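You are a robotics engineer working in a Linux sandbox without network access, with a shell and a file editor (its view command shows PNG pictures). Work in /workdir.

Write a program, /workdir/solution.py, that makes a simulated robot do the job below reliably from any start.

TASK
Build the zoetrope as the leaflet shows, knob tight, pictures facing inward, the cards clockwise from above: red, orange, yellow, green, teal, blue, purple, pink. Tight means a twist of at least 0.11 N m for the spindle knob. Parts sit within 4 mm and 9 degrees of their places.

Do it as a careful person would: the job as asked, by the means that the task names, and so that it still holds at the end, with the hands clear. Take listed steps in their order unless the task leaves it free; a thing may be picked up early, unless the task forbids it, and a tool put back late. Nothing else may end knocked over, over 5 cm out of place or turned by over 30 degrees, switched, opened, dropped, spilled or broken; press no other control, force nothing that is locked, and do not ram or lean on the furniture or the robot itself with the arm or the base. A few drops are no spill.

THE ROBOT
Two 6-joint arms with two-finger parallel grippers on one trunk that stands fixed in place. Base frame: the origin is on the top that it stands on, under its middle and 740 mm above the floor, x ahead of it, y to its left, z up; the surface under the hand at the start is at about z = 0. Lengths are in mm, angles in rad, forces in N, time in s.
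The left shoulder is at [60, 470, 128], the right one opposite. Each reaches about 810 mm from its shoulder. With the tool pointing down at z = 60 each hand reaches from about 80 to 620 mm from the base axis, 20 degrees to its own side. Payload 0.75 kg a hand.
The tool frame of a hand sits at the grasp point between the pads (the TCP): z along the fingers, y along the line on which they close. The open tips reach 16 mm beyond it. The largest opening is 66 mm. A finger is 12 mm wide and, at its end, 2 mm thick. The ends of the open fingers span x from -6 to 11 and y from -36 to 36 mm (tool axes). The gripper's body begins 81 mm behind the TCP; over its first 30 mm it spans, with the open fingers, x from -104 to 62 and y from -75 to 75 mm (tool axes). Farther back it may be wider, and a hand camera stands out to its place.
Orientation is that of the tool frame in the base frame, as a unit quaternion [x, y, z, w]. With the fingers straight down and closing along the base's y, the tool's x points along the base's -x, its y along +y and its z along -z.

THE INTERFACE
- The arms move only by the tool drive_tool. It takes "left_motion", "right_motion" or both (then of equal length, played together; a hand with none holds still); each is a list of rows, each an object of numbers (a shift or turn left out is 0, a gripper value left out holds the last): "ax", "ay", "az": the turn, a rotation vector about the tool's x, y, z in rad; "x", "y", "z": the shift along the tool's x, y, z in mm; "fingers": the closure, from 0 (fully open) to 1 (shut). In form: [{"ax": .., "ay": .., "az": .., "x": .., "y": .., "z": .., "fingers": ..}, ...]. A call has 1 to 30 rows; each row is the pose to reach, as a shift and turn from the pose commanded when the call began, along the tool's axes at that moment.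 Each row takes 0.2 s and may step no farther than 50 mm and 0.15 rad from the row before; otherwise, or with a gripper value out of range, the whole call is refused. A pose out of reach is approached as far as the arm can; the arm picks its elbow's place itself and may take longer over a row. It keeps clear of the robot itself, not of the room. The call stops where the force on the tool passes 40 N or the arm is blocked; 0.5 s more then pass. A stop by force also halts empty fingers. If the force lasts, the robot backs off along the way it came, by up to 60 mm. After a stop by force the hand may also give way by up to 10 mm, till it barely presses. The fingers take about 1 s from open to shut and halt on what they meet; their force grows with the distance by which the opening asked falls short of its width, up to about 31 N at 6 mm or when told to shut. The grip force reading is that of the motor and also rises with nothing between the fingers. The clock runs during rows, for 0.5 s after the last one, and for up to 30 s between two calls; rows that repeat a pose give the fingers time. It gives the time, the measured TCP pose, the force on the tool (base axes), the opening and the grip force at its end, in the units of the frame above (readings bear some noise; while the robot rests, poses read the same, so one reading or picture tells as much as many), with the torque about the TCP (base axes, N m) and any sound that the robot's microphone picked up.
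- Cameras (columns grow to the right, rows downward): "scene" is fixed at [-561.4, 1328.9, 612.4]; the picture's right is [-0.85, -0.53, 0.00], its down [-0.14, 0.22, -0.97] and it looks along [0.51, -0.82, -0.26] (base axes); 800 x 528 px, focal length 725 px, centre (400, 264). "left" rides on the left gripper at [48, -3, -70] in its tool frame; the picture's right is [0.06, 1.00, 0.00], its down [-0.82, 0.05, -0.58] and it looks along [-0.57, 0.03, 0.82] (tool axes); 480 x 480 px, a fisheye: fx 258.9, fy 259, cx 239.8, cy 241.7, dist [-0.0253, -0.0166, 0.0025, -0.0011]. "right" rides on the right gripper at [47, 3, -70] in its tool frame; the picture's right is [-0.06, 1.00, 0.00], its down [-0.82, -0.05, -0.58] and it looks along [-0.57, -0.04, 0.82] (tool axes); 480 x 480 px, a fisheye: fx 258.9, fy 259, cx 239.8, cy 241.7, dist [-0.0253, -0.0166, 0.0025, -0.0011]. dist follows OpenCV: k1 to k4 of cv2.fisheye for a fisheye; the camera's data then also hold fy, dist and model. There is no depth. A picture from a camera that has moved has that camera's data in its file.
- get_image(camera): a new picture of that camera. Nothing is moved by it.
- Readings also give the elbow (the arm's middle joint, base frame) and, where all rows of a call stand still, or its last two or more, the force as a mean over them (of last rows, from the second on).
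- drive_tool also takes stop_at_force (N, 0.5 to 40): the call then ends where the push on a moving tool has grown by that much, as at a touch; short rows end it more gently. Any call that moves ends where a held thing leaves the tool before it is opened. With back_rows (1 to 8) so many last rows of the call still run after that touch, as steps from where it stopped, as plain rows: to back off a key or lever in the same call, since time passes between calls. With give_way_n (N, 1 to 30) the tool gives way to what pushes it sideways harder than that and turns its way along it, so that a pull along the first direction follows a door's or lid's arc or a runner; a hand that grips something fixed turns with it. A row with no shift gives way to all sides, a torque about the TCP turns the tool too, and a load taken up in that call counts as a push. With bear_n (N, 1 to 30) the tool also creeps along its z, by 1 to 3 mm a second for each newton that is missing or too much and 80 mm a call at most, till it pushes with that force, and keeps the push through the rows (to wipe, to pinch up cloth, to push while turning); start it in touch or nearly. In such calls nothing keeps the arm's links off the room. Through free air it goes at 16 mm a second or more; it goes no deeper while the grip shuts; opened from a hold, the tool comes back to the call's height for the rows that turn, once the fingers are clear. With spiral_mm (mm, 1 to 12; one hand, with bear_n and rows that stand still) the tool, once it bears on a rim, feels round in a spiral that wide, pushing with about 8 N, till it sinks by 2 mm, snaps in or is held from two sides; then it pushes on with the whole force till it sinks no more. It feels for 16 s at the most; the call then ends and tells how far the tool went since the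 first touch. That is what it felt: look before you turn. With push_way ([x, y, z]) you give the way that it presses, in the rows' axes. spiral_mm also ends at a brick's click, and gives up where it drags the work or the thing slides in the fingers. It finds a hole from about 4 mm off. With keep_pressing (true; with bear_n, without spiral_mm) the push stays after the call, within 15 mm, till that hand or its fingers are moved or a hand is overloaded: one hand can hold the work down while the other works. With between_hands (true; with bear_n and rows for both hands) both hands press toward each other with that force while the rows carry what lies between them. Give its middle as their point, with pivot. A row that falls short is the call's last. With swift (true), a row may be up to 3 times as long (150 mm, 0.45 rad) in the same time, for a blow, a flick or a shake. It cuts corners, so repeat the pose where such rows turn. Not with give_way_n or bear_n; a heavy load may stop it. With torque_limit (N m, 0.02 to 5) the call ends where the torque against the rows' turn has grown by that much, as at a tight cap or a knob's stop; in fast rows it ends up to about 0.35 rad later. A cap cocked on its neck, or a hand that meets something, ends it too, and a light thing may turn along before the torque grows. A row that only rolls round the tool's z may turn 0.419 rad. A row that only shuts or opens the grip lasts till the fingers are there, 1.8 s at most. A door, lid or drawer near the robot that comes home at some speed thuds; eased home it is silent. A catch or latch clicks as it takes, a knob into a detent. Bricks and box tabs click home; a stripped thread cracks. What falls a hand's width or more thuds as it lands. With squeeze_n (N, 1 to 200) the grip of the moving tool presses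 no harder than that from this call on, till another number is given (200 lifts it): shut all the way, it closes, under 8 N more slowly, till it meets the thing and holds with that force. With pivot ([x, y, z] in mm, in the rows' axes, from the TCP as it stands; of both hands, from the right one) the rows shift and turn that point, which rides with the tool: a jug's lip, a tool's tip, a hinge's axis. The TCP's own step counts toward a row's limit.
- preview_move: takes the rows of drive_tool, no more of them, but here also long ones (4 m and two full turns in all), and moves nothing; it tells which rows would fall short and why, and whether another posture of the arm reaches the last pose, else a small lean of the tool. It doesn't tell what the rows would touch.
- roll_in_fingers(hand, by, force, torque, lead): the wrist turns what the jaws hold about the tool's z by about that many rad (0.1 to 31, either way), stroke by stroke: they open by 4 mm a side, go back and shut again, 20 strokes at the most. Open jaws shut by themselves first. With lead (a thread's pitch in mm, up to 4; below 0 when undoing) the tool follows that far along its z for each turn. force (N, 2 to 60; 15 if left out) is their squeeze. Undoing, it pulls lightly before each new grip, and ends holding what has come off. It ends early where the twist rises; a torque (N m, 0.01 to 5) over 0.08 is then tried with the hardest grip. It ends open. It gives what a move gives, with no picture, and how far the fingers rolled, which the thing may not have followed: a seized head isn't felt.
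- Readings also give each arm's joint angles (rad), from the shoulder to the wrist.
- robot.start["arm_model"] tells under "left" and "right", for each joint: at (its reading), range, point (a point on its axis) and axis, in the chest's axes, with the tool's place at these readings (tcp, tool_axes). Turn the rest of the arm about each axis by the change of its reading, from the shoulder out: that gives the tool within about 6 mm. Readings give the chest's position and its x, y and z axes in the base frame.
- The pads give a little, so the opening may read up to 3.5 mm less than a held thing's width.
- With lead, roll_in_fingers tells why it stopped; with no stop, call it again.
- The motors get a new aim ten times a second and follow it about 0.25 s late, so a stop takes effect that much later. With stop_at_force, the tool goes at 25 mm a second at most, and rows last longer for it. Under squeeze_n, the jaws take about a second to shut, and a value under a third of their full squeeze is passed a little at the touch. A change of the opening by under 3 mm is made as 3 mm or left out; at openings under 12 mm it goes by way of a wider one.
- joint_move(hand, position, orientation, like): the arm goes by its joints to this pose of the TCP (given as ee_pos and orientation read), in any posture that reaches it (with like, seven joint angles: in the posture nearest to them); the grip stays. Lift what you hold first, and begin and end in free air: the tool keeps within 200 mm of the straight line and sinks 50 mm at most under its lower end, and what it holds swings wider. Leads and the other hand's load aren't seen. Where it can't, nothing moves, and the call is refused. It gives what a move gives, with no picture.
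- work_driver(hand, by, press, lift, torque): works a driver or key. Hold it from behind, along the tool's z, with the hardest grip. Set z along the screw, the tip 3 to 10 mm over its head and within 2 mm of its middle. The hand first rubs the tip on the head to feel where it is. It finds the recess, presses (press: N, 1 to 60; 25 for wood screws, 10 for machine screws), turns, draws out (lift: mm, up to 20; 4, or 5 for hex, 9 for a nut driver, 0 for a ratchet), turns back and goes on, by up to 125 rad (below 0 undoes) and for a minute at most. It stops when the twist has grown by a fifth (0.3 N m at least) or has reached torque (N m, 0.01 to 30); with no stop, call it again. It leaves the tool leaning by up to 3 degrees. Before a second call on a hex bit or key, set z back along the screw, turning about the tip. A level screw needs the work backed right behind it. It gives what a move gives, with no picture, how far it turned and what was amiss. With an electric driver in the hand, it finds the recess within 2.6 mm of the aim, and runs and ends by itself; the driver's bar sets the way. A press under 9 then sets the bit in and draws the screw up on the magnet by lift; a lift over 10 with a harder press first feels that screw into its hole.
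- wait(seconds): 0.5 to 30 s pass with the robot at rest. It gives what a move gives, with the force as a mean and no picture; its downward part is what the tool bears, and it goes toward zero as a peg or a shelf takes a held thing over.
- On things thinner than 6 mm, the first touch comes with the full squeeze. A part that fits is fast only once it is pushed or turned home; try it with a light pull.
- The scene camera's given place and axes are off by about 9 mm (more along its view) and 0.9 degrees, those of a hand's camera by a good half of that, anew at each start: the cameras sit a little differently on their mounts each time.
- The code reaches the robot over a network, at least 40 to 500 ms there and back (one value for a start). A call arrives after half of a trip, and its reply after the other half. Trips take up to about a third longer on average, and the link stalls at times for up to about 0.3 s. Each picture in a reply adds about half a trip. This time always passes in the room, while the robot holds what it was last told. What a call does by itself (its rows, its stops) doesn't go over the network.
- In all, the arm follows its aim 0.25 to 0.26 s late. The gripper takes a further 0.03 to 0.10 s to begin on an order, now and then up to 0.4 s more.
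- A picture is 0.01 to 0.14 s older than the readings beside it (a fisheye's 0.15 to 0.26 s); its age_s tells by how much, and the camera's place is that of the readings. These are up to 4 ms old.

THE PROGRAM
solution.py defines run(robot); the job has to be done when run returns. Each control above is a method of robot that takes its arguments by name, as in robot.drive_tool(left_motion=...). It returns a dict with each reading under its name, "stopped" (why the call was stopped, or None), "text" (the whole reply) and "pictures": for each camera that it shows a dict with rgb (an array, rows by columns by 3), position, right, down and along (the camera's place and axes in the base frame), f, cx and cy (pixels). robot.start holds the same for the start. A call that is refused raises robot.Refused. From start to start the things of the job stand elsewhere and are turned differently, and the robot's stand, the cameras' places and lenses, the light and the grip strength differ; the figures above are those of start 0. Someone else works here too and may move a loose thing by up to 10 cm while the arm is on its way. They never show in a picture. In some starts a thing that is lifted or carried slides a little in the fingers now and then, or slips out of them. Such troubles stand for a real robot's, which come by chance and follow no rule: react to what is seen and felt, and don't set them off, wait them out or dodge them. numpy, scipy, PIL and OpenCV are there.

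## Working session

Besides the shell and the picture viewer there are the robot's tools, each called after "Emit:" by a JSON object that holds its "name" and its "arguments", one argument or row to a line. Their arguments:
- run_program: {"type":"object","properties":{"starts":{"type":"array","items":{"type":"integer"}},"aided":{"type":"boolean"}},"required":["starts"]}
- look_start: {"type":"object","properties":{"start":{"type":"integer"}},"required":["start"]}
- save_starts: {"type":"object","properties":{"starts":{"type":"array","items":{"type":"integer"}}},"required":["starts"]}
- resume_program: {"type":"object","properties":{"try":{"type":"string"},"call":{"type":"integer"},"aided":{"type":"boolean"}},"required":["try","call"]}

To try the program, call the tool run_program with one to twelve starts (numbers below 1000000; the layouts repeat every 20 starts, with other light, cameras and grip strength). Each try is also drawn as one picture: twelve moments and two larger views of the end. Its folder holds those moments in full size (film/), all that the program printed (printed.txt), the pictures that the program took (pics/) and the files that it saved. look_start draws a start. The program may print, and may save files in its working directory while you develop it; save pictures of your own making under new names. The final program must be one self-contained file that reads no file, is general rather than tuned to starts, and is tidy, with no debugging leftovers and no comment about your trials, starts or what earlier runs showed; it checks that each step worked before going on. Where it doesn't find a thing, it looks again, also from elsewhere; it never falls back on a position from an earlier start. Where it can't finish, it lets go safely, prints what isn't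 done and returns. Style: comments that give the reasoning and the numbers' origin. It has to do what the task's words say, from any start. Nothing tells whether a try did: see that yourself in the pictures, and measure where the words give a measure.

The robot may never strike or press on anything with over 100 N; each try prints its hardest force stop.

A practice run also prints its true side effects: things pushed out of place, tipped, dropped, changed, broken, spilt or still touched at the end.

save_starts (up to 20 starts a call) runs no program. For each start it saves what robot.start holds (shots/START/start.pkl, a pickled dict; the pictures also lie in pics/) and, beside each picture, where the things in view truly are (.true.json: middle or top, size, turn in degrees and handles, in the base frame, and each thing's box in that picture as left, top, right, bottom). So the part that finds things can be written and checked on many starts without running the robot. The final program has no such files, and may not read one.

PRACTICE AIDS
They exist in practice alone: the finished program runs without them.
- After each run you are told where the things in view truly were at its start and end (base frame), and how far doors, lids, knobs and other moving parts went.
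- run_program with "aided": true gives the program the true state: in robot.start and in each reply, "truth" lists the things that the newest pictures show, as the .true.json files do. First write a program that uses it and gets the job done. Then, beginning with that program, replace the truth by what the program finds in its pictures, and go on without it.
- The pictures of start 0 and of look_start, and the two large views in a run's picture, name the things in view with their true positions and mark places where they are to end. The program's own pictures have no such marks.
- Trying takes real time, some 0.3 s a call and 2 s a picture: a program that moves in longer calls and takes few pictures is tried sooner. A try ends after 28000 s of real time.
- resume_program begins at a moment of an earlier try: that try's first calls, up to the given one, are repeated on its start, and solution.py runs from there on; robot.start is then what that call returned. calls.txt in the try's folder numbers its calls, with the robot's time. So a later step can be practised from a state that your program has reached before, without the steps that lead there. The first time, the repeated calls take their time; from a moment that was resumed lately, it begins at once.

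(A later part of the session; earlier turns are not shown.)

```bash
cd /workdir; wc -l src/*.py; cat build.sh; head -40 runs/035_start112/log.txt | cut -c1-260
```

```text
  124 src/p0_head.py
  290 src/p1_view.py
  327 src/p2_parts.py
  309 src/p3_arm.py
  693 src/p4_job.py
 1743 total
#!/bin/bash
# usage: build.sh [experiment files...]  (none = final)
cd /workdir; cat src/p*.py > lib.py
if [ $# -eq 0 ]; then cp lib.py solution.py; else cat lib.py devhook.py "$@" > solution.py; fi
python3 -c "import ast;ast.parse(open('solution.py').read())"
python3 names.py solution.py | grep UNDEF
CHECKPOINT survey call 0 t 0.0
KNOB T:[-68.  -4.  14.] y98 t0
survey  [call 0 t 0]
  move left ([-20. 170. 190.] R[  0.   0. -40.])  err [-0.6 -0.1 -0.7]
  move left ([-50. 210. 200.] R[ 0.  0. -0.])  err [-0.8 -0.3  0.6]
  move left ([-70. 320. 200.] R[  0.   0. -60.])  err [ 0.1 -0.7  0.5]
  move right ([ 100. -230.  200.] R[ 0.  0. -0.])  err [ 0.8 -1.3 -2.8]
  move right ([ -70. -205.  200.] R[ 0.  0. -0.])  err [0.2 0.3 0.9]
  move right ([-110.  -90.  200.] R[  0.   0. -90.])  err [-0.3 -0.3 -0.4]
  move right ([  0. -40. 180.] R[ 0.  0. 50.])  err [ 0.7  0.1 -1.1]
CHECKPOINT collar call 23 t 31.1
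KNOB T:[-68.  -4.  14.] y98 t0
mount collar [call 23 t 31]
  pick collar [call 23 t 31]
      passes (([-199.2  -53.8  123. ] R[ 0.  0. 75.]) ([-199.2  -53.8   19.5] R[ 0.  0. 75.])) -> True 
    choose_grasp collar -> (right ([-190.4  -58.4   19.5] R[ 0.  0. 75.])) 
    move right ([-190.4  -58.4  128. ] R[ 0.  0. 75.])  err [-0.4 -1.8 -1.5]
    look right -> v9  [-179.3  -51.4  125.2][-0.  -0.4 75.2] PRED [ 1.1  1.  -0. ] w40.0 
    sight v9 collar -> ([-231.   -20.8    8. ] R[ 0. -0. -0.]) T:[-211.  -21.    8.] y68 t0
      passes (([-239.7  -17.4  123. ] R[-10.5  10.5 135. ]) ([-239.7  -17.4   19.8] R[-10.5  10.5 135. ])) -> True 
    choose_grasp collar -> (right ([-230.5  -21.3   19.8] R[-10.5  10.5 135. ])) 
    move right ([-230.5  -21.3  128. ] R[-10.5  10.5 135. ])  err [ 0.1  0.6 -0.6]
    look right -> v10  [-200.2  -13.8  123.3][-10.3  10.1 134.1] PRED [4.  0.9 2.9] w40.0 
    sight v10 collar -> ([-210.9  -40.7    8. ] R[ 0. -0. -0.]) T:[-211.  -21.    8.] y68 t0
      passes (([-216.5  -36.1  123. ] R[-4.  0. -0.]) ([-216.5  -36.1   19.3] R[-4.  0. -0.])) -> False 
      passes (([-216.6  -37.   123. ] R[ -3.9   1.  -15. ]) ([-216.6  -37.    19.3] R[ -3.9   1.  -15. ])) -> False 
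      passes (([-216.6  -35.3  123. ] R[-3.9 -1.  15. ]) ([-216.6  -35.3   19.3] R[-3.9 -1.  15. ])) -> False 
      passes (([-216.9  -37.7  123. ] R[ -3.5   2.  -30. ]) ([-216.9  -37.7   19.3] R[ -3.5   2.  -30. ])) -> False 
      passes (([-220.7  -34.7  123. ] R[ -2.    3.5 120. ]) ([-220.7  -34.7   19.7] R[ -2.    3.5 120. ])) -> False 
      passes (([-219.2  -33.8  123. ] R[ 0.  0. 75.]) ([-219.2  -33.8   19.5] R[ 0.  0. 75.])) -> False 
      passes (([-220.3  -34.5  123. ] R[ -1.    3.9 105. ]) ([-220.3  -34.5   19.7] R[ -1.    3.9 105. ])) -> False 
      passes (([-217.   -34.6  123. ] R[-3.5 -2.  30. ]) ([-217.   -34.6   19.3] R[-3.5 -2.  30. ])) -> False 
      passes (([-221.   -34.9  123. ] R[ -2.8   2.8 135. ]) ([-221.   -34.9   19.7] R[ -2.8   2.8 135. ])) -> False 
      passes (([-219.8  -34.5  123. ] R[ 0.  4. 90.]) ([-219.8  -34.5   19.7] R[ 0.  4. 90.])) -> False 
      passes (([-219.8  -36.7  123. ] R[ 0.  14.8 90. ]) ([-219.8  -36.7   19.8] R[ 0.  14.8 90. ])) -> True 
    choose_grasp collar -> (right ([-210.9  -41.4   19.8] R[ 0.  14.8 90. ])) 
    move right ([-210.9  -41.4  128. ] R[ 0.  14.8 90. ])  err [ 1.4 -0.4  0.6]
    look right -> v11  [-203.4  -42.7  128.3][-1.2 15.1 90.5] PRED [ 1.5 -1.1  1.4] w40.0 
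    sight v11 collar -> ([-211.1  -20.7    8. ] R[ 0. -0. -0.]) T:[-211.  -21.    8.] y68 t0
      passes (([-220.3  -17.9  123. ] R[ -3.8  14.3 105. ]) ([-220.3  -17.9   19.8] R[ -3.8  14.3 105. ])) -> True 
```

```bash
cd /workdir; cat src/p0_head.py src/p1_view.py
```

```text
"""Builds the zoetrope in the leaflet's order: collar, turntable, knob, then the eight cards.

The arms are soft and their readings are some millimetres and degrees off, so nothing is aimed by
the readings alone. Every hand picture is located on the grid of the kit board. These fixes
calibrate the arm as the job goes on, and the fingers' outline tells where the camera sits on the
hand. All places are kept in the board frame: its origin lies on the table under the board's
middle, x runs across the board away from the robot, y along it to the left, z up.
Lengths are in mm and angles in rad unless a name says otherwise.
"""
import copy
from collections import namedtuple

import cv2
import numpy as np
from scipy import ndimage
from scipy.spatial.transform import Rotation

DEG = np.pi / 180
UP = np.array([0.0, 0.0, 1.0])

# The kit's sizes, measured in hand pictures that were laid flat by the grid.
BOARD_HALF = np.array([130.0, 340.0])
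BOARD_TOP = 7.0
PITCH = 20.0                          # of the printed grid
GRID_PHASE = np.array([0.0, 10.0])    # 12 by 33 cells: a line in the middle across, a cell along
STAND_HALF, STAND_TOP = 44.5, 25.0
SHAFT_TOP, SPINDLE_TOP = 71.0, 83.0   # an 8 mm shaft that ends in 12 mm of M6 thread
DISC_R, DISC_H = 71.9, 7.8
SLOT_R, SLOT_HALF, SLOT_GAP = 62.05, 13.15, 1.63    # half the slot's length and half its width
CARD_HALF, CARD_H, CARD_THICK, TAB_H = 22.0, 80.0, 3.0, 8.0    # the tab is the part that goes in the slot
PANEL_HALF, BAND_H = 19.25, 15.5      # the white picture, and the band of colour above it
CARD_TOP, HOLDER_TOP = 89.0, 25.0     # as a card stands in its holder

# A round part's name, radius and height, the radius of its hole, and its middle's height once built in.
Round = namedtuple("Round", "name radius height hole home")
COLLAR = Round("collar", 12.0, 16.0, 4.33, STAND_TOP + 8.0)
HUB = Round("turntable", 15.0, 30.0, 4.3, STAND_TOP + 16.0 + 15.0)
KNOB = Round("knob", 13.3, 14.0, 3.1, SHAFT_TOP + 8.0)
BRASS_R = 4.6                         # the knob's threaded insert
DISC_LEVEL = DISC_H - HUB.height / 2    # the disc's top, from the hub's middle
DISC_TOP = HUB.home + DISC_LEVEL

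# Tints are the logarithms of red and of blue over green, with the board as the white balance.
BOARD_COLOUR = np.array([73.0, 96.0, 84.0])
BOARD, TABLE, GREY, WOOD = (-0.26, -0.13), (-0.15, 0.14), (0.03, -0.06), (0.19, -0.34)
CARDS = {"red": (1.24, -0.24), "orange": (0.71, -1.34), "yellow": (0.23, -1.75), "green": (-0.67, -0.93),
         "teal": (-1.32, -0.10), "blue": (-0.54, 0.61), "purple": (0.52, 0.77), "pink": (0.51, 0.15)}


class Trouble(Exception):
    """A step did not work."""


def rot(v):
    """The matrix of a rotation vector."""
    return cv2.Rodrigues(np.asarray(v, float))[0]


def rotvec(R):
    return Rotation.from_matrix(R).as_rotvec()


def about_z(angle):
    return rot(UP * angle)


def unit(v):
    return v / (np.linalg.norm(v, axis=-1, keepdims=True) + 1e-12)


def heading(angle):
    """Level unit vectors at these angles from the board's x."""
    angle = np.asarray(angle, float)
    return np.stack([np.cos(angle), np.sin(angle), 0 * angle], -1)


def wrap(angle, period=2 * np.pi):
    return (angle + period / 2) % period - period / 2


def at_height(p, z):
    return np.array([p[0], p[1], z], float)


def hand_down(yaw, lean=0.0):
    """Tool axes with the fingers down. The camera looks toward heading(yaw); a positive lean
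    swings the fingertips that way too, about the line on which the fingers close."""
    return about_z(yaw) @ np.diag([-1.0, 1.0, -1.0]) @ rot([0, -lean, 0])


def yaw_of(R):
    """The heading of a level part's x, from its axes."""
    return np.arctan2(R[1, 0], R[0, 0])


def tilt_of(R):
    return np.arccos(min(abs(R[2, 2]), 1))


def raised(pose, by):
    return pose[0] + by * UP, pose[1]


def compose(frame, pose):
    """A pose (place, axes) that is given in a frame, taken out of that frame."""
    return frame[0] + frame[1] @ pose[0], frame[1] @ pose[1]


def within(frame, pose):
    """A pose as seen in a frame."""
    return frame[1].T @ (pose[0] - frame[0]), frame[1].T @ pose[1]


def robust_step(J, e, scale, stiffness=0.0, offset=0.0):
    """One Gauss-Newton step that ignores residuals well beyond scale. stiffness pulls each
    parameter, which now lies at offset, back to zero."""
    w = 1 / (1 + (e / scale) ** 2) ** 2
    H = J.T @ (J * w[:, None]) + np.diag(stiffness * np.ones(J.shape[1]) + 1e-9)
    return -np.linalg.solve(H, J.T @ (w * e) + stiffness * offset), H


def jacobian(f, x, step=1e-4):
    f0 = f(x)
    return f0, np.stack([(f(x + d) - f0) / step for d in np.eye(len(x)) * step], -1)


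# ---------------------------------------------------------------------------------------------
# Pictures, and where they were taken from
# ---------------------------------------------------------------------------------------------

class View:
    """A fisheye picture with the camera's axes R and place p in some frame."""

    def __init__(self, picture, R=np.eye(3), p=np.zeros(3)):
        self.picture, self.R, self.p = picture, R, p
        self.rgb = np.asarray(picture["rgb"], np.float32)
        self.soft = smooth(self.rgb, 0.7)
        self.focal = np.array([picture["f"], picture["fy"]], float)
        self.centre = np.array([picture["cx"], picture["cy"]], float)
        self.dist = np.array(picture["dist"], float)
        self.tool = None        # the hand's pose when the picture was taken
        self.located = False    # whether the grid confirmed the camera's pose
        self.hidden = np.zeros(self.rgb.shape[:2], bool)
        board = is_board(smooth(self.rgb, 1.5))
        even = self.soft * (BOARD_COLOUR / np.median(self.soft[board], 0) if board.sum() > 500 else 1)
        self.tint = (np.log(even[..., ::2] + 1) - np.log(even[..., 1:2] + 1)).astype(np.float32)

    def _bend(self, angle):
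        a2, k = angle * angle, self.dist
        return angle * (1 + a2 * (k[0] + a2 * (k[1] + a2 * (k[2] + a2 * k[3]))))

    def pixels(self, points, pose=None):
        R, p = pose or (self.R, self.p)
        local = (np.asarray(points, float) - p) @ R
        radius = np.hypot(local[..., 0], local[..., 1]) + 1e-12
        angle = np.minimum(np.arctan2(radius, local[..., 2]), 1.45)
        return local[..., :2] * (self._bend(angle) / radius)[..., None] * self.focal + self.centre

    def own_rays(self, pixels):
        """Lines of sight in the camera's own axes."""
        m = (np.asarray(pixels, float) - self.centre) / self.focal
        radius = np.hypot(m[..., 0], m[..., 1]) + 1e-12
        table = np.linspace(0, 1.45, 600)
        angle = np.interp(radius, self._bend(table), table)
        return np.concatenate([m * (np.sin(angle) / radius)[..., None], np.cos(angle)[..., None]], -1)

    def rays(self, pixels):
        return self.own_rays(pixels) @ self.R.T

    def on_level(self, pixels, z):
        d = self.rays(pixels)
        return self.p + d * ((z - self.p[2]) / np.minimum(d[..., 2], -1e-3))[..., None]

    def sees(self, points):
        """Whether these points lie inside the lens's circle and are not behind a finger."""
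        px = self.pixels(points)
        inside = (np.linalg.norm(px - self.centre, axis=-1) < 262) & (np.abs(px - 239.5) < 237).all(-1)
        index = np.clip(px.round().astype(int), 0, 479)
        return inside & ~self.hidden[index[..., 1], index[..., 0]]

    def hide(self, corners):
        """Marks what lies behind this flat polygon as hidden."""
        t = np.linspace(0, 1, 8, endpoint=False)[:, None, None]
        outline = (corners + t * (np.roll(corners, -1, 0) - corners)).transpose(1, 0, 2).reshape(-1, 3)
        mask, px = self.hidden.astype(np.uint8), [self.pixels(outline).round().astype(np.int32)]
        self.hidden = cv2.polylines(cv2.fillPoly(mask, px, 1), px, True, 1, 9) > 0

    def from_hand(self):
        """The same view in the tool frame, for what the fingers hold."""
        view = copy.copy(self)
        view.p, view.R = within(self.tool, (self.p, self.R))
        return view

    def like(self, tint, spread=0.1):
        """For each pixel, from 0 to 1, how well it matches this tint."""
        return 1 / (1 + (((self.tint - np.float32(tint)) ** 2).sum(2) / np.float32(spread ** 2)) ** 2)

    def at(self, image, points):
        return sample(image, self.pixels(points))


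def sample(image, pixels):
    """The image between its pixels, at an array of (column, row)."""
    shape = pixels.shape[:-1]
    flat = pixels.reshape(-1, 2).astype(np.float32)
    padded = np.resize(flat, (-(-len(flat) // 512), 512, 2))    # remap wants a modest 2-D map
    out = cv2.remap(image, padded[..., 0], padded[..., 1], cv2.INTER_LINEAR, borderMode=cv2.BORDER_REPLICATE)
    return out.reshape(-1, *image.shape[2:])[:len(flat)].reshape(shape + image.shape[2:])


def smooth(image, sigma):
    return cv2.GaussianBlur(image, (0, 0), sigma)


def shrink(mask, size):
    return cv2.erode(mask.astype(np.uint8), np.ones((size, size))) > 0


# Colours are told by the ratios of their channels, which exposure and shadows leave alone.
def is_board(c):
    return (c[..., 1] > 1.12 * c[..., 0]) & (c[..., 1] > 1.02 * c[..., 2]) & (c[..., 1] > 25) \
        & (c[..., 2] > 0.85 * c[..., 0])


def is_table(c):
    return (c[..., 2] > 1.2 * c[..., 0]) & (c[..., 2] > 1.1 * c[..., 1]) & (c[..., 2] > 45)


def ridge_points(level, sigma, strength, allowed):
    """Middles of thin bright lines to a fraction of a pixel, and the directions across them."""
    gx, gy, gxx, gyy, gxy = (ndimage.gaussian_filter(level, sigma, order=order)
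                             for order in ((0, 1), (1, 0), (0, 2), (2, 0), (1, 1)))
    root = np.hypot((gxx - gyy) / 2, gxy)
    across, along = (gxx + gyy) / 2 - root, (gxx + gyy) / 2 + root
    angle = 0.5 * np.arctan2(2 * gxy, gxx - gyy) + np.pi / 2
    nx, ny = np.cos(angle), np.sin(angle)
    t = -(gx * nx + gy * ny) / np.minimum(across, -1e-9)
    ok = allowed & (across < -strength) & (np.abs(along) < -0.4 * across) \
        & (np.abs(t * nx) <= 0.55) & (np.abs(t * ny) <= 0.55)
    rows, cols = np.nonzero(ok)
    normals = np.c_[nx[ok], ny[ok]]
    return np.c_[cols, rows] + t[ok, None] * normals, normals


def fit_grid(view):
    """Refines the view's rough pose on the board's grid, up to whole cells. Returns the axes, the
    place and their covariance (turn, then shift), or None where too little grid shows."""
    board = shrink(is_board(smooth(view.rgb, 1.5)), 5)
    px, normal = ridge_points(np.log(view.rgb.mean(2) + 8), 1.2, 0.008, board)
    if len(px) < 200:
        return None
    ray, beside = view.own_rays(px), view.own_rays(px + normal)

    # The plane through the lens and a grid line holds one of the board's axes: that levels the view.
    planes = unit(np.cross(ray, view.own_rays(px + normal[:, ::-1] * [-1, 1])))
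    R = view.R
    for scale in (0.15, 0.1, 0.07, 0.05, 0.05):
        turned = planes @ R.T
        along = (np.abs(turned[:, 1]) < np.abs(turned[:, 0])).astype(int)
        e = turned[np.arange(len(px)), along]
        R = rot(robust_step(np.cross(turned, np.eye(3)[along]), e, scale, 3.0, rotvec(R @ view.R.T))[0]) @ R
    keep = (np.abs(e) < 0.2) & ((ray @ R.T)[:, 2] < -0.35)
    if keep.sum() < 200:
        return None
    ray, beside, axis = ray[keep], beside[keep], 1 - along[keep]
    each = np.arange(len(axis))

    # The level is good to a degree only, so the height and phase are first read in small patches.
    d = ray @ R.T
    flat, height = d[:, :2] / -d[:, 2:], view.p[2] - BOARD_TOP
    heights = height + np.arange(-25.0, 25.0)
    seeds = []
    for k in np.linspace(0, len(axis) - 1, 16).astype(int):
        reach = np.linalg.norm(flat - flat[k], axis=1) * height
        waves = np.stack([np.exp(2j * np.pi / PITCH * heights[:, None]
                                 * (flat[(reach < 45) & (axis == a), a] - flat[k, a])).sum(1) for a in (0, 1)], 1)
        j = np.abs(waves).prod(1).argmax()
        place = GRID_PHASE - np.angle(waves[j]) * PITCH / (2 * np.pi) - heights[j] * flat[k]
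        seeds.append((np.abs(waves[j]).prod(), at_height(place, heights[j] + BOARD_TOP), reach))
    seeds.sort(key=lambda seed: -seed[0])

    # From a patch the fit grows outward; its residuals are pixels from the nearest grid line.
    best, level = None, R
    for _, p, reach in [(0, view.p, seeds[0][2])] + seeds[:4]:
        R = view.R if best is None else level
        for radius, scale in ((45, 2), (45, 1), (65, 1), (90, 1), (130, 1), (190, 1), (280, 1), (900, 0.7),
                              (900, 0.5), (900, 0.5)):
            d, d2 = ray @ R.T, beside @ R.T
            t = (BOARD_TOP - p[2]) / d[:, 2]
            hit = p[axis] + d[each, axis] * t
            per_pixel = np.abs(p[axis] + d2[each, axis] * (BOARD_TOP - p[2]) / d2[:, 2] - hit) + 1e-6
            slope = np.eye(3)[axis]
            slope[:, 2] = -d[each, axis] / d[:, 2]
            J = np.c_[np.cross(d * t[:, None], slope), slope] / per_pixel[:, None]
            e = wrap(hit - GRID_PHASE[axis], PITCH) / per_pixel
            step, H = robust_step(J[reach < radius], e[reach < radius], scale, np.repeat([2e3, 0.01], 3))
            R, p = rot(step[:3]) @ R, p + step[3:]
        share = (np.abs(e) < 0.7).mean()
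        if best is None or share > best[0]:
            best = (share, R, p, H, min(((np.abs(e) < 0.7) & (axis == a)).sum() for a in (0, 1)))
        if share > 0.85:
            break
    share, R, p, H, fewest = best
    if share < 0.6 or fewest < 60:
        return None
    p = at_height(view.p[:2] + wrap(p[:2] - view.p[:2], PITCH), p[2])
    return R, p, np.linalg.inv(H)    # as if each point were a pixel off: neighbours err together


def settle_cell(view, expected, spread):
    """Moves the view by whole cells to where the board's outline fits the picture: no green
    outside it, no table inside it. Where no edge shows, the expected place decides."""
    colour = smooth(view.rgb, 1.5)
    ground = []
    for mask in (is_board(colour), is_table(colour)):
        rows, cols = np.nonzero(shrink(mask, 5)[::3, ::3])
        px = 3.0 * np.c_[cols, rows]
        ground.append(view.on_level(px[view.rays(px)[:, 2] < -0.45], BOARD_TOP)[:, :2])
    weight = np.linalg.inv(spread + np.eye(2) * 4)
    span = np.clip(np.round(4 * np.sqrt(np.diag(spread) + 4) / PITCH), 1, 12).astype(int)
    costs = {}
    for i in range(-span[0], span[0] + 1):
        for j in range(-span[1], span[1] + 1):
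            shift = PITCH * np.array([i, j])
            wrong = (np.abs(ground[0] + shift) > BOARD_HALF + 2).any(1).sum() \
                + (np.abs(ground[1] + shift) < BOARD_HALF - 3).all(1).sum()
            off = view.p[:2] + shift - expected[:2]
            costs[i, j] = wrong + 2 * off @ weight @ off
    view.p = view.p + at_height(PITCH * np.array(min(costs, key=costs.get)), 0)


# The outline of the +y finger in the tool frame, with y counted from its inner face at the tip:
# the two corners of the tip, the far inner edge's root, and two points on the near outer edge.
# Triangulated from hand pictures at several openings.
FINGER = np.array([[6.86, -0.07, 15.55], [-1.51, -0.10, 15.55], [-26.45, 6.94, -52.41],
                   [7.87, 1.02, 17.66], [17.91, 23.0, -32.55]])
TIP = np.array([2.7, 0.0, 15.55])    # the middle between the fingertips


def finger_outline(view, mount, width):
    """Pixels along both fingers' outlines and the directions that lead out of the fingers."""
    pixels, normals = [], []
    for side in (1, -1):
        corners = (FINGER + [0, width / 2, 0]) * [1, side, 1]
        for a, b, t, sign in ((0, 1, np.linspace(0.15, 0.85, 8), 1), (1, 2, np.linspace(0.04, 0.92, 24), 1),
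                              (3, 4, np.linspace(0.06, 0.85, 16), -1)):
            points = corners[a] + t[:, None] * (corners[b] - corners[a])
            px = view.pixels(points, mount)
            along = unit(view.pixels(points + 0.001 * (corners[b] - corners[a]), mount) - px)
            pixels.append(px)
            normals.append(along[:, ::-1] * [-1, 1] * side * sign)
    return np.vstack(pixels), np.vstack(normals)


def finger_mask(view, mount, width):
    """The part of the picture that the fingers hide."""
    mask = np.zeros(view.rgb.shape[:2], np.uint8)
    for side in (1, -1):
        corners = (FINGER + [0, width / 2, 0]) * [1, side, 1]
        t = np.linspace(0, 1, 10)[:, None]
        edge = view.pixels(np.vstack([corners[4] + t * (corners[3] - corners[4]), corners[0],
                                      corners[1] + t * (corners[2] - corners[1])]), mount)
        rim = 240 + side * 260
        edge = np.vstack([[rim, edge[0, 1] + 10], edge, [edge[-1, 0], 500], [rim, 500]])
        cv2.fillPoly(mask, [edge.round().astype(np.int32)], 1)
    return cv2.dilate(mask, np.ones((5, 5))) > 0


def strongest_edges(level, pixels, normals, reach):
    """Along each normal, the pixel where the level rises most steeply, and that rise."""
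    t = np.arange(-reach - 1, reach + 1.01, 0.5)
    profile = sample(level, pixels[:, None] + t[:, None] * normals[:, None])
    rise = profile[:, 2:] - profile[:, :-2]
    k, each = rise[:, 1:-1].argmax(1) + 1, np.arange(len(pixels))
    a, b, c = rise[each, k - 1], rise[each, k], rise[each, k + 1]
    fine = np.clip(0.5 * (a - c) / np.minimum(a - 2 * b + c, -1e-6), -1, 1)
    return pixels + (t[k + 1] + 0.5 * fine)[:, None] * normals, np.where((b >= a) & (b >= c), b, 0)


def fit_mount(shots, nominal):
    """The camera's axes and place in the tool frame, from (view, opening) pairs of the empty hand.
    The stated mount is off by some 4 mm and 6 mrad on each axis."""
    def mount(x):
        return rot(x[3:] * 1e-3) @ nominal[0], nominal[1] + x[:3]

    levels = [smooth(view.rgb.mean(2), 0.8) for view, _ in shots]
    view, width = shots[0]
    root, sideways = np.sqrt(levels[0] + 4), np.arange(-11.0, 11.1)
    tries = []
    for dx in np.arange(-12, 12.1, 1.5):
        for dz in np.arange(-14, 14.1, 2):
            px, normal = finger_outline(view, mount(np.array([dx, 0, dz, 0, 0, 0])), width)
            slope = finger_outline(view, mount(np.array([dx, 1, dz, 0, 0, 0])), width)[0] - px
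            px = px + sideways[:, None, None] * slope
            contrast = np.clip(sample(root, px + 3 * normal) - sample(root, px - 3 * normal), -2, 2).sum(1)
            tries.append((contrast.max(), dx, sideways[contrast.argmax()], dz))
    x = np.array(max(tries)[1:] + (0, 0, 0))
    for reach in (8, 5, 3, 2, 2):
        seen = []
        for (view, width), level in zip(shots, levels):
            px, normal = finger_outline(view, mount(x), width)
            edge, rise = strongest_edges(level, px, normal, reach)
            seen.append((view, width, edge, normal, rise > 4))

        def residuals(y):    # in half pixels, the scatter of an edge point
            return np.hstack([2 * ((finger_outline(v, mount(y), w)[0] - edge) * normal).sum(1)[ok]
                              for v, w, edge, normal, ok in seen])

        for _ in range(3):
            e, J = jacobian(residuals, x)
            x = x + robust_step(J, e, 1.5 * reach, np.repeat([4.0, 6.0], 3) ** -2, x)[0]
    if (np.abs(e) < 1.5).sum() < 50 * len(shots):
        raise Trouble("the fingers' outline is not found in the hand picture")
    return mount(x)
```

```bash
cd /workdir; cat src/p3_arm.py
```

```text
# ---------------------------------------------------------------------------------------------
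# The arms
# ---------------------------------------------------------------------------------------------

MOVING_JOINTS = [0, 1, 3, 4, 5, 6]    # the third of the seven listed joints is fixed
FULL_OPENING = 66.0
UPPER_ARM, HAND_LENGTH = 305.0, 186.0    # shoulder to elbow, and wrist to TCP


class Calibration:
    """A Kalman filter for what lies between the joint readings and the camera's true pose: the
    base's place and turn on the board, and for each arm six joint offsets, the sag of shoulder
    and elbow, and the error of the stated camera mount (shift, turn)."""
    SLOTS = {"left": slice(4, 18), "right": slice(18, 32)}

    def __init__(self):
        arm = [0.03] * 6 + [0.01] * 2 + [4.0] * 3 + [0.006] * 3
        self.x = np.array([-330.0] + [0.0] * 31)    # the board lies within the arms' reach, ahead
        self.P = np.diag(np.array([70.0, 70.0, 2.0, 0.1] + arm + arm) ** 2)


class Arm:
    """One arm. Poses are (place, axes) of the tool in the board frame."""

    def __init__(self, robot, hand, calibration):
        self.robot, self.hand, self.calibration = robot, hand, calibration
        start = robot.start
        model, chest = start["arm_model"][hand], np.array(start["chest position"])
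        self.q_model = np.array(model["at"])[MOVING_JOINTS]
        self.limits = np.array(model["range"])[MOVING_JOINTS]
        self.points = np.array(model["point"])[MOVING_JOINTS] + chest
        self.axes = unit(np.array(model["axis"])[MOVING_JOINTS])
        self.tcp = np.array(model["tcp"]) + chest
        self.tool_axes = Rotation.from_matrix(np.array(model["tool_axes"]).T).as_matrix()
        picture = start["pictures"][hand]
        tool = Rotation.from_quat(start[hand + "_orientation"]).as_matrix()
        camera = Rotation.from_matrix(np.c_[picture["right"], picture["down"], picture["along"]]).as_matrix()
        self.stated_mount = (tool.T @ camera, tool.T @ (np.array(picture["position"]) - start[hand + "_ee_pos"]))
        self.mount = self.stated_mount
        self.note(start)
        self.command = None    # the joint angles that the motors aim at, while that is known
        self.last_fix = self.q
        self.load = None    # what the hand holds: a round part, or a card's colour
        self.held = None    # its pose in the tool frame

    # --- kinematics ---

    def _chain(self, q):
        """The tool's place and axes in the base frame, and their Jacobian."""
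        R, shift, axes, points = np.eye(3), np.zeros(3), [], []
        for axis, point, angle in zip(self.axes, self.points, q - self.q_model):
            axes.append(R @ axis)
            points.append(R @ point + shift)
            turn = rot(axis * angle)
            shift, R = shift + R @ (point - turn @ point), R @ turn
        p = R @ self.tcp + shift
        return p, R @ self.tool_axes, np.hstack([np.cross(axes, p - np.array(points)), axes]).T

    def _camera(self, q, x):
        own = x[Calibration.SLOTS[self.hand]]
        lever = -self._chain(q)[2][2]
        p, R, _ = self._chain(q + own[:6] + np.array([0, own[6] * lever[1] / 500, own[7] * lever[2] / 300, 0, 0, 0]))
        base = about_z(x[3])
        return base @ R @ rot(own[11:]) @ self.stated_mount[0], x[:3] + base @ (p + R @ (self.stated_mount[1] + own[8:11]))

    def _tool(self, camera):
        R = camera[0] @ self.mount[0].T
        return camera[1] - R @ self.mount[1], R

    def pose(self, q=None):
        """The true pose at these joint readings, by default the latest."""
        return self._tool(self._camera(self.q if q is None else q, self.calibration.x))

    def joints_for(self, pose, q):
        """The readings near q at which the tool truly has this pose, or None if out of reach."""
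        base = about_z(self.calibration.x[3])
        for _ in range(40):
            p, R = self.pose(q)
            error = np.r_[base.T @ (pose[0] - p), base.T @ rotvec(pose[1] @ R.T)]
            step = np.linalg.solve(self._chain(q)[2], error)
            q = q + step / max(1, np.abs(step).max() / 0.3)
            if np.abs(step).max() < 2e-5:
                return q if q[2] > 0.1 else None    # short of the straight elbow, where it is stiff
        return None

    def reaches(self, pose, margin=0.1):
        """The joints for this pose if all keep a margin to their limits, else None."""
        shoulder = self.shoulder()
        out = np.arctan2(pose[0][1] - shoulder[1], pose[0][0] - shoulder[0])
        yaw = np.arctan2(-pose[1][0, 1], pose[1][1, 1])
        q = self.joints_for(pose, np.array([out * self.axes[0, 2], 0.2, 1.3, 0, 1.6,
                                            wrap(out - yaw) * self.axes[0, 2]]))
        if q is None:
            return None
        q[5] = wrap(q[5])
        # The robot does not mind the room, and a wall stands some 180 mm to the right of its right shoulder.
        elbow, wrist = UPPER_ARM * np.sin(q[1]) * np.sin(out), pose[0][1] - HAND_LENGTH * pose[1][1, 2] - shoulder[1]
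        if self.hand == "right" and min(elbow, wrist) < -95:
            return None
        return q if ((q > self.limits[:, 0] + margin) & (q < self.limits[:, 1] - margin)).all() else None

    def shoulder(self):
        x = self.calibration.x
        return x[:3] + about_z(x[3]) @ self.points[1]

    def outward(self, place):
        """The heading from the shoulder to this place."""
        return np.arctan2(*(np.asarray(place)[:2] - self.shoulder()[:2])[::-1])

    # --- sensing ---

    def note(self, reply):
        self.q = np.array(reply[self.hand + "_joint angles"])[MOVING_JOINTS]
        self.width = reply[self.hand + "_grip_width"]
        self.force = np.array(reply[self.hand + "_ft_force"])
        self.reply = reply

    def look(self, picture=None):
        """A picture with its pose in the board frame; a good fix also improves the calibration."""
        if picture is None:
            self.relax()    # also gives the picture, which lags the readings, time to catch up
            picture = self.robot.get_image(camera=self.hand)["pictures"][self.hand]
        cal = self.calibration
        view = View(picture, *self._camera(self.q, cal.x))
        view.hidden = finger_mask(view, self.mount, self.width)
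        expected = (view.R, view.p)

        def change(x):
            R, p = self._camera(self.q, x)
            return np.r_[rotvec(R @ expected[0].T), p - expected[1]]

        fix = fit_grid(view)
        if fix is not None:
            # The joint offsets wander by a mrad or so with posture and load.
            offsets = np.arange(6) + Calibration.SLOTS[self.hand].start
            cal.P[offsets, offsets] += 3e-4 ** 2 + 2e-3 ** 2 * np.abs(self.q - self.last_fix).max()
            self.last_fix = self.q
            H = jacobian(change, cal.x, 1e-5)[1]
            # The encoders count in steps of 1.5 mrad, a scatter of 0.45 mrad.
            noise = fix[2] + H[:, offsets] @ H[:, offsets].T * 6e-4 ** 2 + np.diag([5e-4] * 3 + [0.1] * 3) ** 2
            S = H @ cal.P @ H.T + noise
            view.R, view.p = fix[:2]
            settle_cell(view, expected[1], S[3:5, 3:5])
            surprise = np.r_[rotvec(view.R @ expected[0].T), view.p - expected[1]]
            gain = cal.P @ H.T @ np.linalg.inv(S)
            cal.x = cal.x + gain @ surprise
            cal.P = cal.P - gain @ S @ gain.T
            view.located = True
        view.tool = self._tool((view.R, view.p))
        return view

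    # --- moving ---

    def _friction(self, q):
        """How far each joint sags from its command, and how far friction can hold it from there either
        way. Both grow with the load's lever. Fitted to slow sweeps of the joints in several postures."""
        lever = -self._chain(q)[2][2]
        return (np.array([0, 37, 26, 33, 20, 0]) * lever * 1e-6,
                np.array([2.2, 4.1 + 0.02 * lever[1], 7.2, 3.1, 2.6, 2.4]) * 1e-3)

    def _known_command(self):
        """Rows count from the commanded pose, which no reading tells. At first and after a stop it is
        set by the one call that takes a pose outright, to where the arm stays as it is."""
        if self.command is None:
            self.command = self.q - self._friction(self.q)[0]
            p, R, _ = self._chain(self.command)
            try:
                self.note(self.robot.joint_move(hand=self.hand, position=p.tolist(), like=self.reply[self.hand + "_joint angles"],
                                                orientation=Rotation.from_matrix(R).as_quat().tolist()))
            except self.robot.Refused:
                pass    # the guess is then off by the joints' play at most, and the pictures show that
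        return self.command

    def _path(self, goals, stride):
        """Joint readings, one for each row, along straight lines through the goal poses."""
        path, q, (p0, R0) = [], self.q, self.pose()
        for p1, R1 in goals:
            end = self.reaches((p1, R1), 0.02)
            if end is None:
                raise Trouble(f"the {self.hand} arm does not reach {np.round(p1)}")
            # The wrist goes the way round that keeps it inside its range.
            yaw = (end[0] - q[0] - end[5] + q[5]) * self.axes[0, 2]
            swing = rotvec(R0.T @ about_z(-yaw) @ R1)
            n = max(np.linalg.norm(p1 - p0) / stride, (abs(yaw) + np.linalg.norm(swing)) / 0.11)
            t = np.linspace(0, 1, int(1.2 * n) + 2)[1:]
            for s in t - 0.6 * (stride > 10) * np.sin(2 * np.pi * t) / np.pi / 2:    # eased if fast, against overshoot
                q = self.joints_for((p0 + s * (p1 - p0), about_z(s * yaw) @ R0 @ rot(s * swing)), q)
                if q is None:
                    raise Trouble(f"the {self.hand} arm has no way to {np.round(p1)}")
                path.append(q)
            p0, R0 = p1, R1
        return path

    def _rows(self, commands, opening=None):
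        p0, R0, _ = self._chain(self._known_command())
        rows = []
        for command in commands:
            p, R, _ = self._chain(command)
            row = dict(zip(("x", "y", "z", "ax", "ay", "az"), np.r_[R0.T @ (p - p0), rotvec(R0.T @ R)].tolist()))
            if opening is not None:
                row["fingers"] = float(np.clip(1 - opening / FULL_OPENING, 0, 1))
            rows.append(row)
        return rows

    def drive(self, rows, **options):
        """Returns why the call was stopped, or None."""
        try:
            self.note(self.robot.drive_tool(**{self.hand + "_motion": rows}, **options))
        except self.robot.Refused as refusal:
            self.command = None
            raise Trouble(f"a move of the {self.hand} arm was refused: {refusal}")
        if self.reply["stopped"] or "as far as the arm can" in self.reply["text"]:
            self.command = None
        return self.reply["stopped"]

    def _send(self, commands, opening=None, **options):
        rows = self._rows(commands, opening)
        self.command = commands[-1]
        return self.drive(rows, **options)

    def relax(self):
        """Aims the motors so that the joints hold still by themselves. Left to friction, they creep."""
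        self._send([self.q - self._friction(self.q)[0]])

    def passes(self, goals):
        """Whether the arm gets through these poses without meeting a limit or the robot itself."""
        try:
            path = np.array(self._path(goals, 60.0))
            rows = self._rows([q - self._friction(q)[0] for q in path[::-1][::len(path) // 30 + 1][::-1]])
            return "fall short" not in self.robot.preview_move(**{self.hand + "_motion": rows})["text"]
        except (Trouble, self.robot.Refused):
            return False

    def move(self, *goals, stride=28.0, opening=None):
        """Goes through the goal poses in free air, at stride mm a row. The tracked command strays from the
        true one by some millimetres as the rows add up. Where a slow move ends tells by how much; a
        quarter of it is believed, as each end also scatters by a millimetre."""
        path = self._path(goals, stride)
        self._follow(path, opening)
        if stride <= 8 and self.command is not None:
            missed = np.linalg.norm(self.pose()[0] - goals[-1][0])
            self.command = self.command + (self.q - path[-1]) / 4 / max(1, missed / 4)

    def press(self, goal, stride=3.0):
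        """Goes slowly to a pose that may lie beyond a touch. The arm gives way by 1.5 mm a newton."""
        self._follow(self._path([goal], stride))

    def _follow(self, path, opening=None):
        """Each joint's command leads it by what friction will hold back."""
        commands, lead, turned, way = [], self._known_command() - self.q, self.q, np.zeros(6)
        for q in path:
            moved = np.abs(q - turned) > 6e-4
            way, turned = np.where(moved, np.sign(q - turned), way), np.where(moved, q, turned)
            sag, play = self._friction(q)
            lead = lead + np.clip(way * play - sag - lead, -0.02, 0.02) if q is not path[-1] else way * play - sag
            commands.append(turned + lead)
        for first in range(0, len(commands), 30):
            stopped = self._send(commands[first:first + 30], opening)
            if stopped:
                raise Trouble(f"the {self.hand} arm was stopped: {stopped}")

    def nudge(self, point, shift, yaw):
        """Shifts a point of the tool sideways by a millimetre or two, with the wrist alone. Its joints
        have the least play and the shortest levers, and the hand tips by a quarter degree a millimetre."""
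        axes = self.pose()[1]

        def effect(turn):
            p, R = self.pose(self.q + np.r_[0, 0, 0, turn])
            return np.r_[(p + R @ point)[:2], rotvec(R @ axes.T)[2]]

        self._follow([self.q + np.r_[0, 0, 0, np.linalg.solve(jacobian(effect, np.zeros(3))[1], np.r_[shift[:2], yaw])]])

    def roll(self, angle, step, **options):
        """Rolls the last joint, clockwise from above. Returns why it stopped, or None."""
        turns = np.linspace(0, angle, int(np.ceil(abs(angle) / step)) + 1)[1:]
        commands = self._known_command() + turns[:, None] * np.eye(6)[5]
        for first in range(0, len(commands), 30):
            stopped = self._send(commands[first:first + 30], **options)
            if stopped:
                return stopped
        return None

    def grip(self, opening, squeeze=200):
        self.drive([{"fingers": float(np.clip(1 - opening / FULL_OPENING, 0, 1))}], squeeze_n=squeeze)
        return self.width

    def release(self, opening):
        self.load = self.held = None
        self.grip(opening)


def hand_points(opening):
    """Points at most 10 mm apart on the outside of the hand, in the tool frame. The fingers, their
    rail and the camera were measured in side views by the other hand. The body spans what is stated,
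    in the shape of a cross."""
    def patch(xs, ys, z):
        xs, ys = (np.linspace(a, b, int((b - a) / 10) + 2) for a, b in (xs, ys))
        return np.stack(np.meshgrid(xs, ys, z), -1).reshape(-1, 3)

    points = [patch((-20, 20), (-75, 75), -64), patch((40, 64), (-20, 20), -72),
              patch((-35, 35), (-75, 75), -81), patch((-104, 62), (-30, 30), -81)]
    for z in np.linspace(TIP[2], -57, 10):
        low, high, inner, outer = (np.interp(-z, [-15.5, 0, 20, 40, 57], row) for row in
                                   ([-2, -7, -14, -21, -27], [8, 11, 15, 21, 27], [0, 1.5, 3.5, 5.5, 7], [2, 8.5, 17, 24, 26]))
        finger = patch((low, high), (opening / 2 + inner, opening / 2 + outer), z)
        points += [finger, finger * [1, -1, 1]]
    return np.vstack(points)
```

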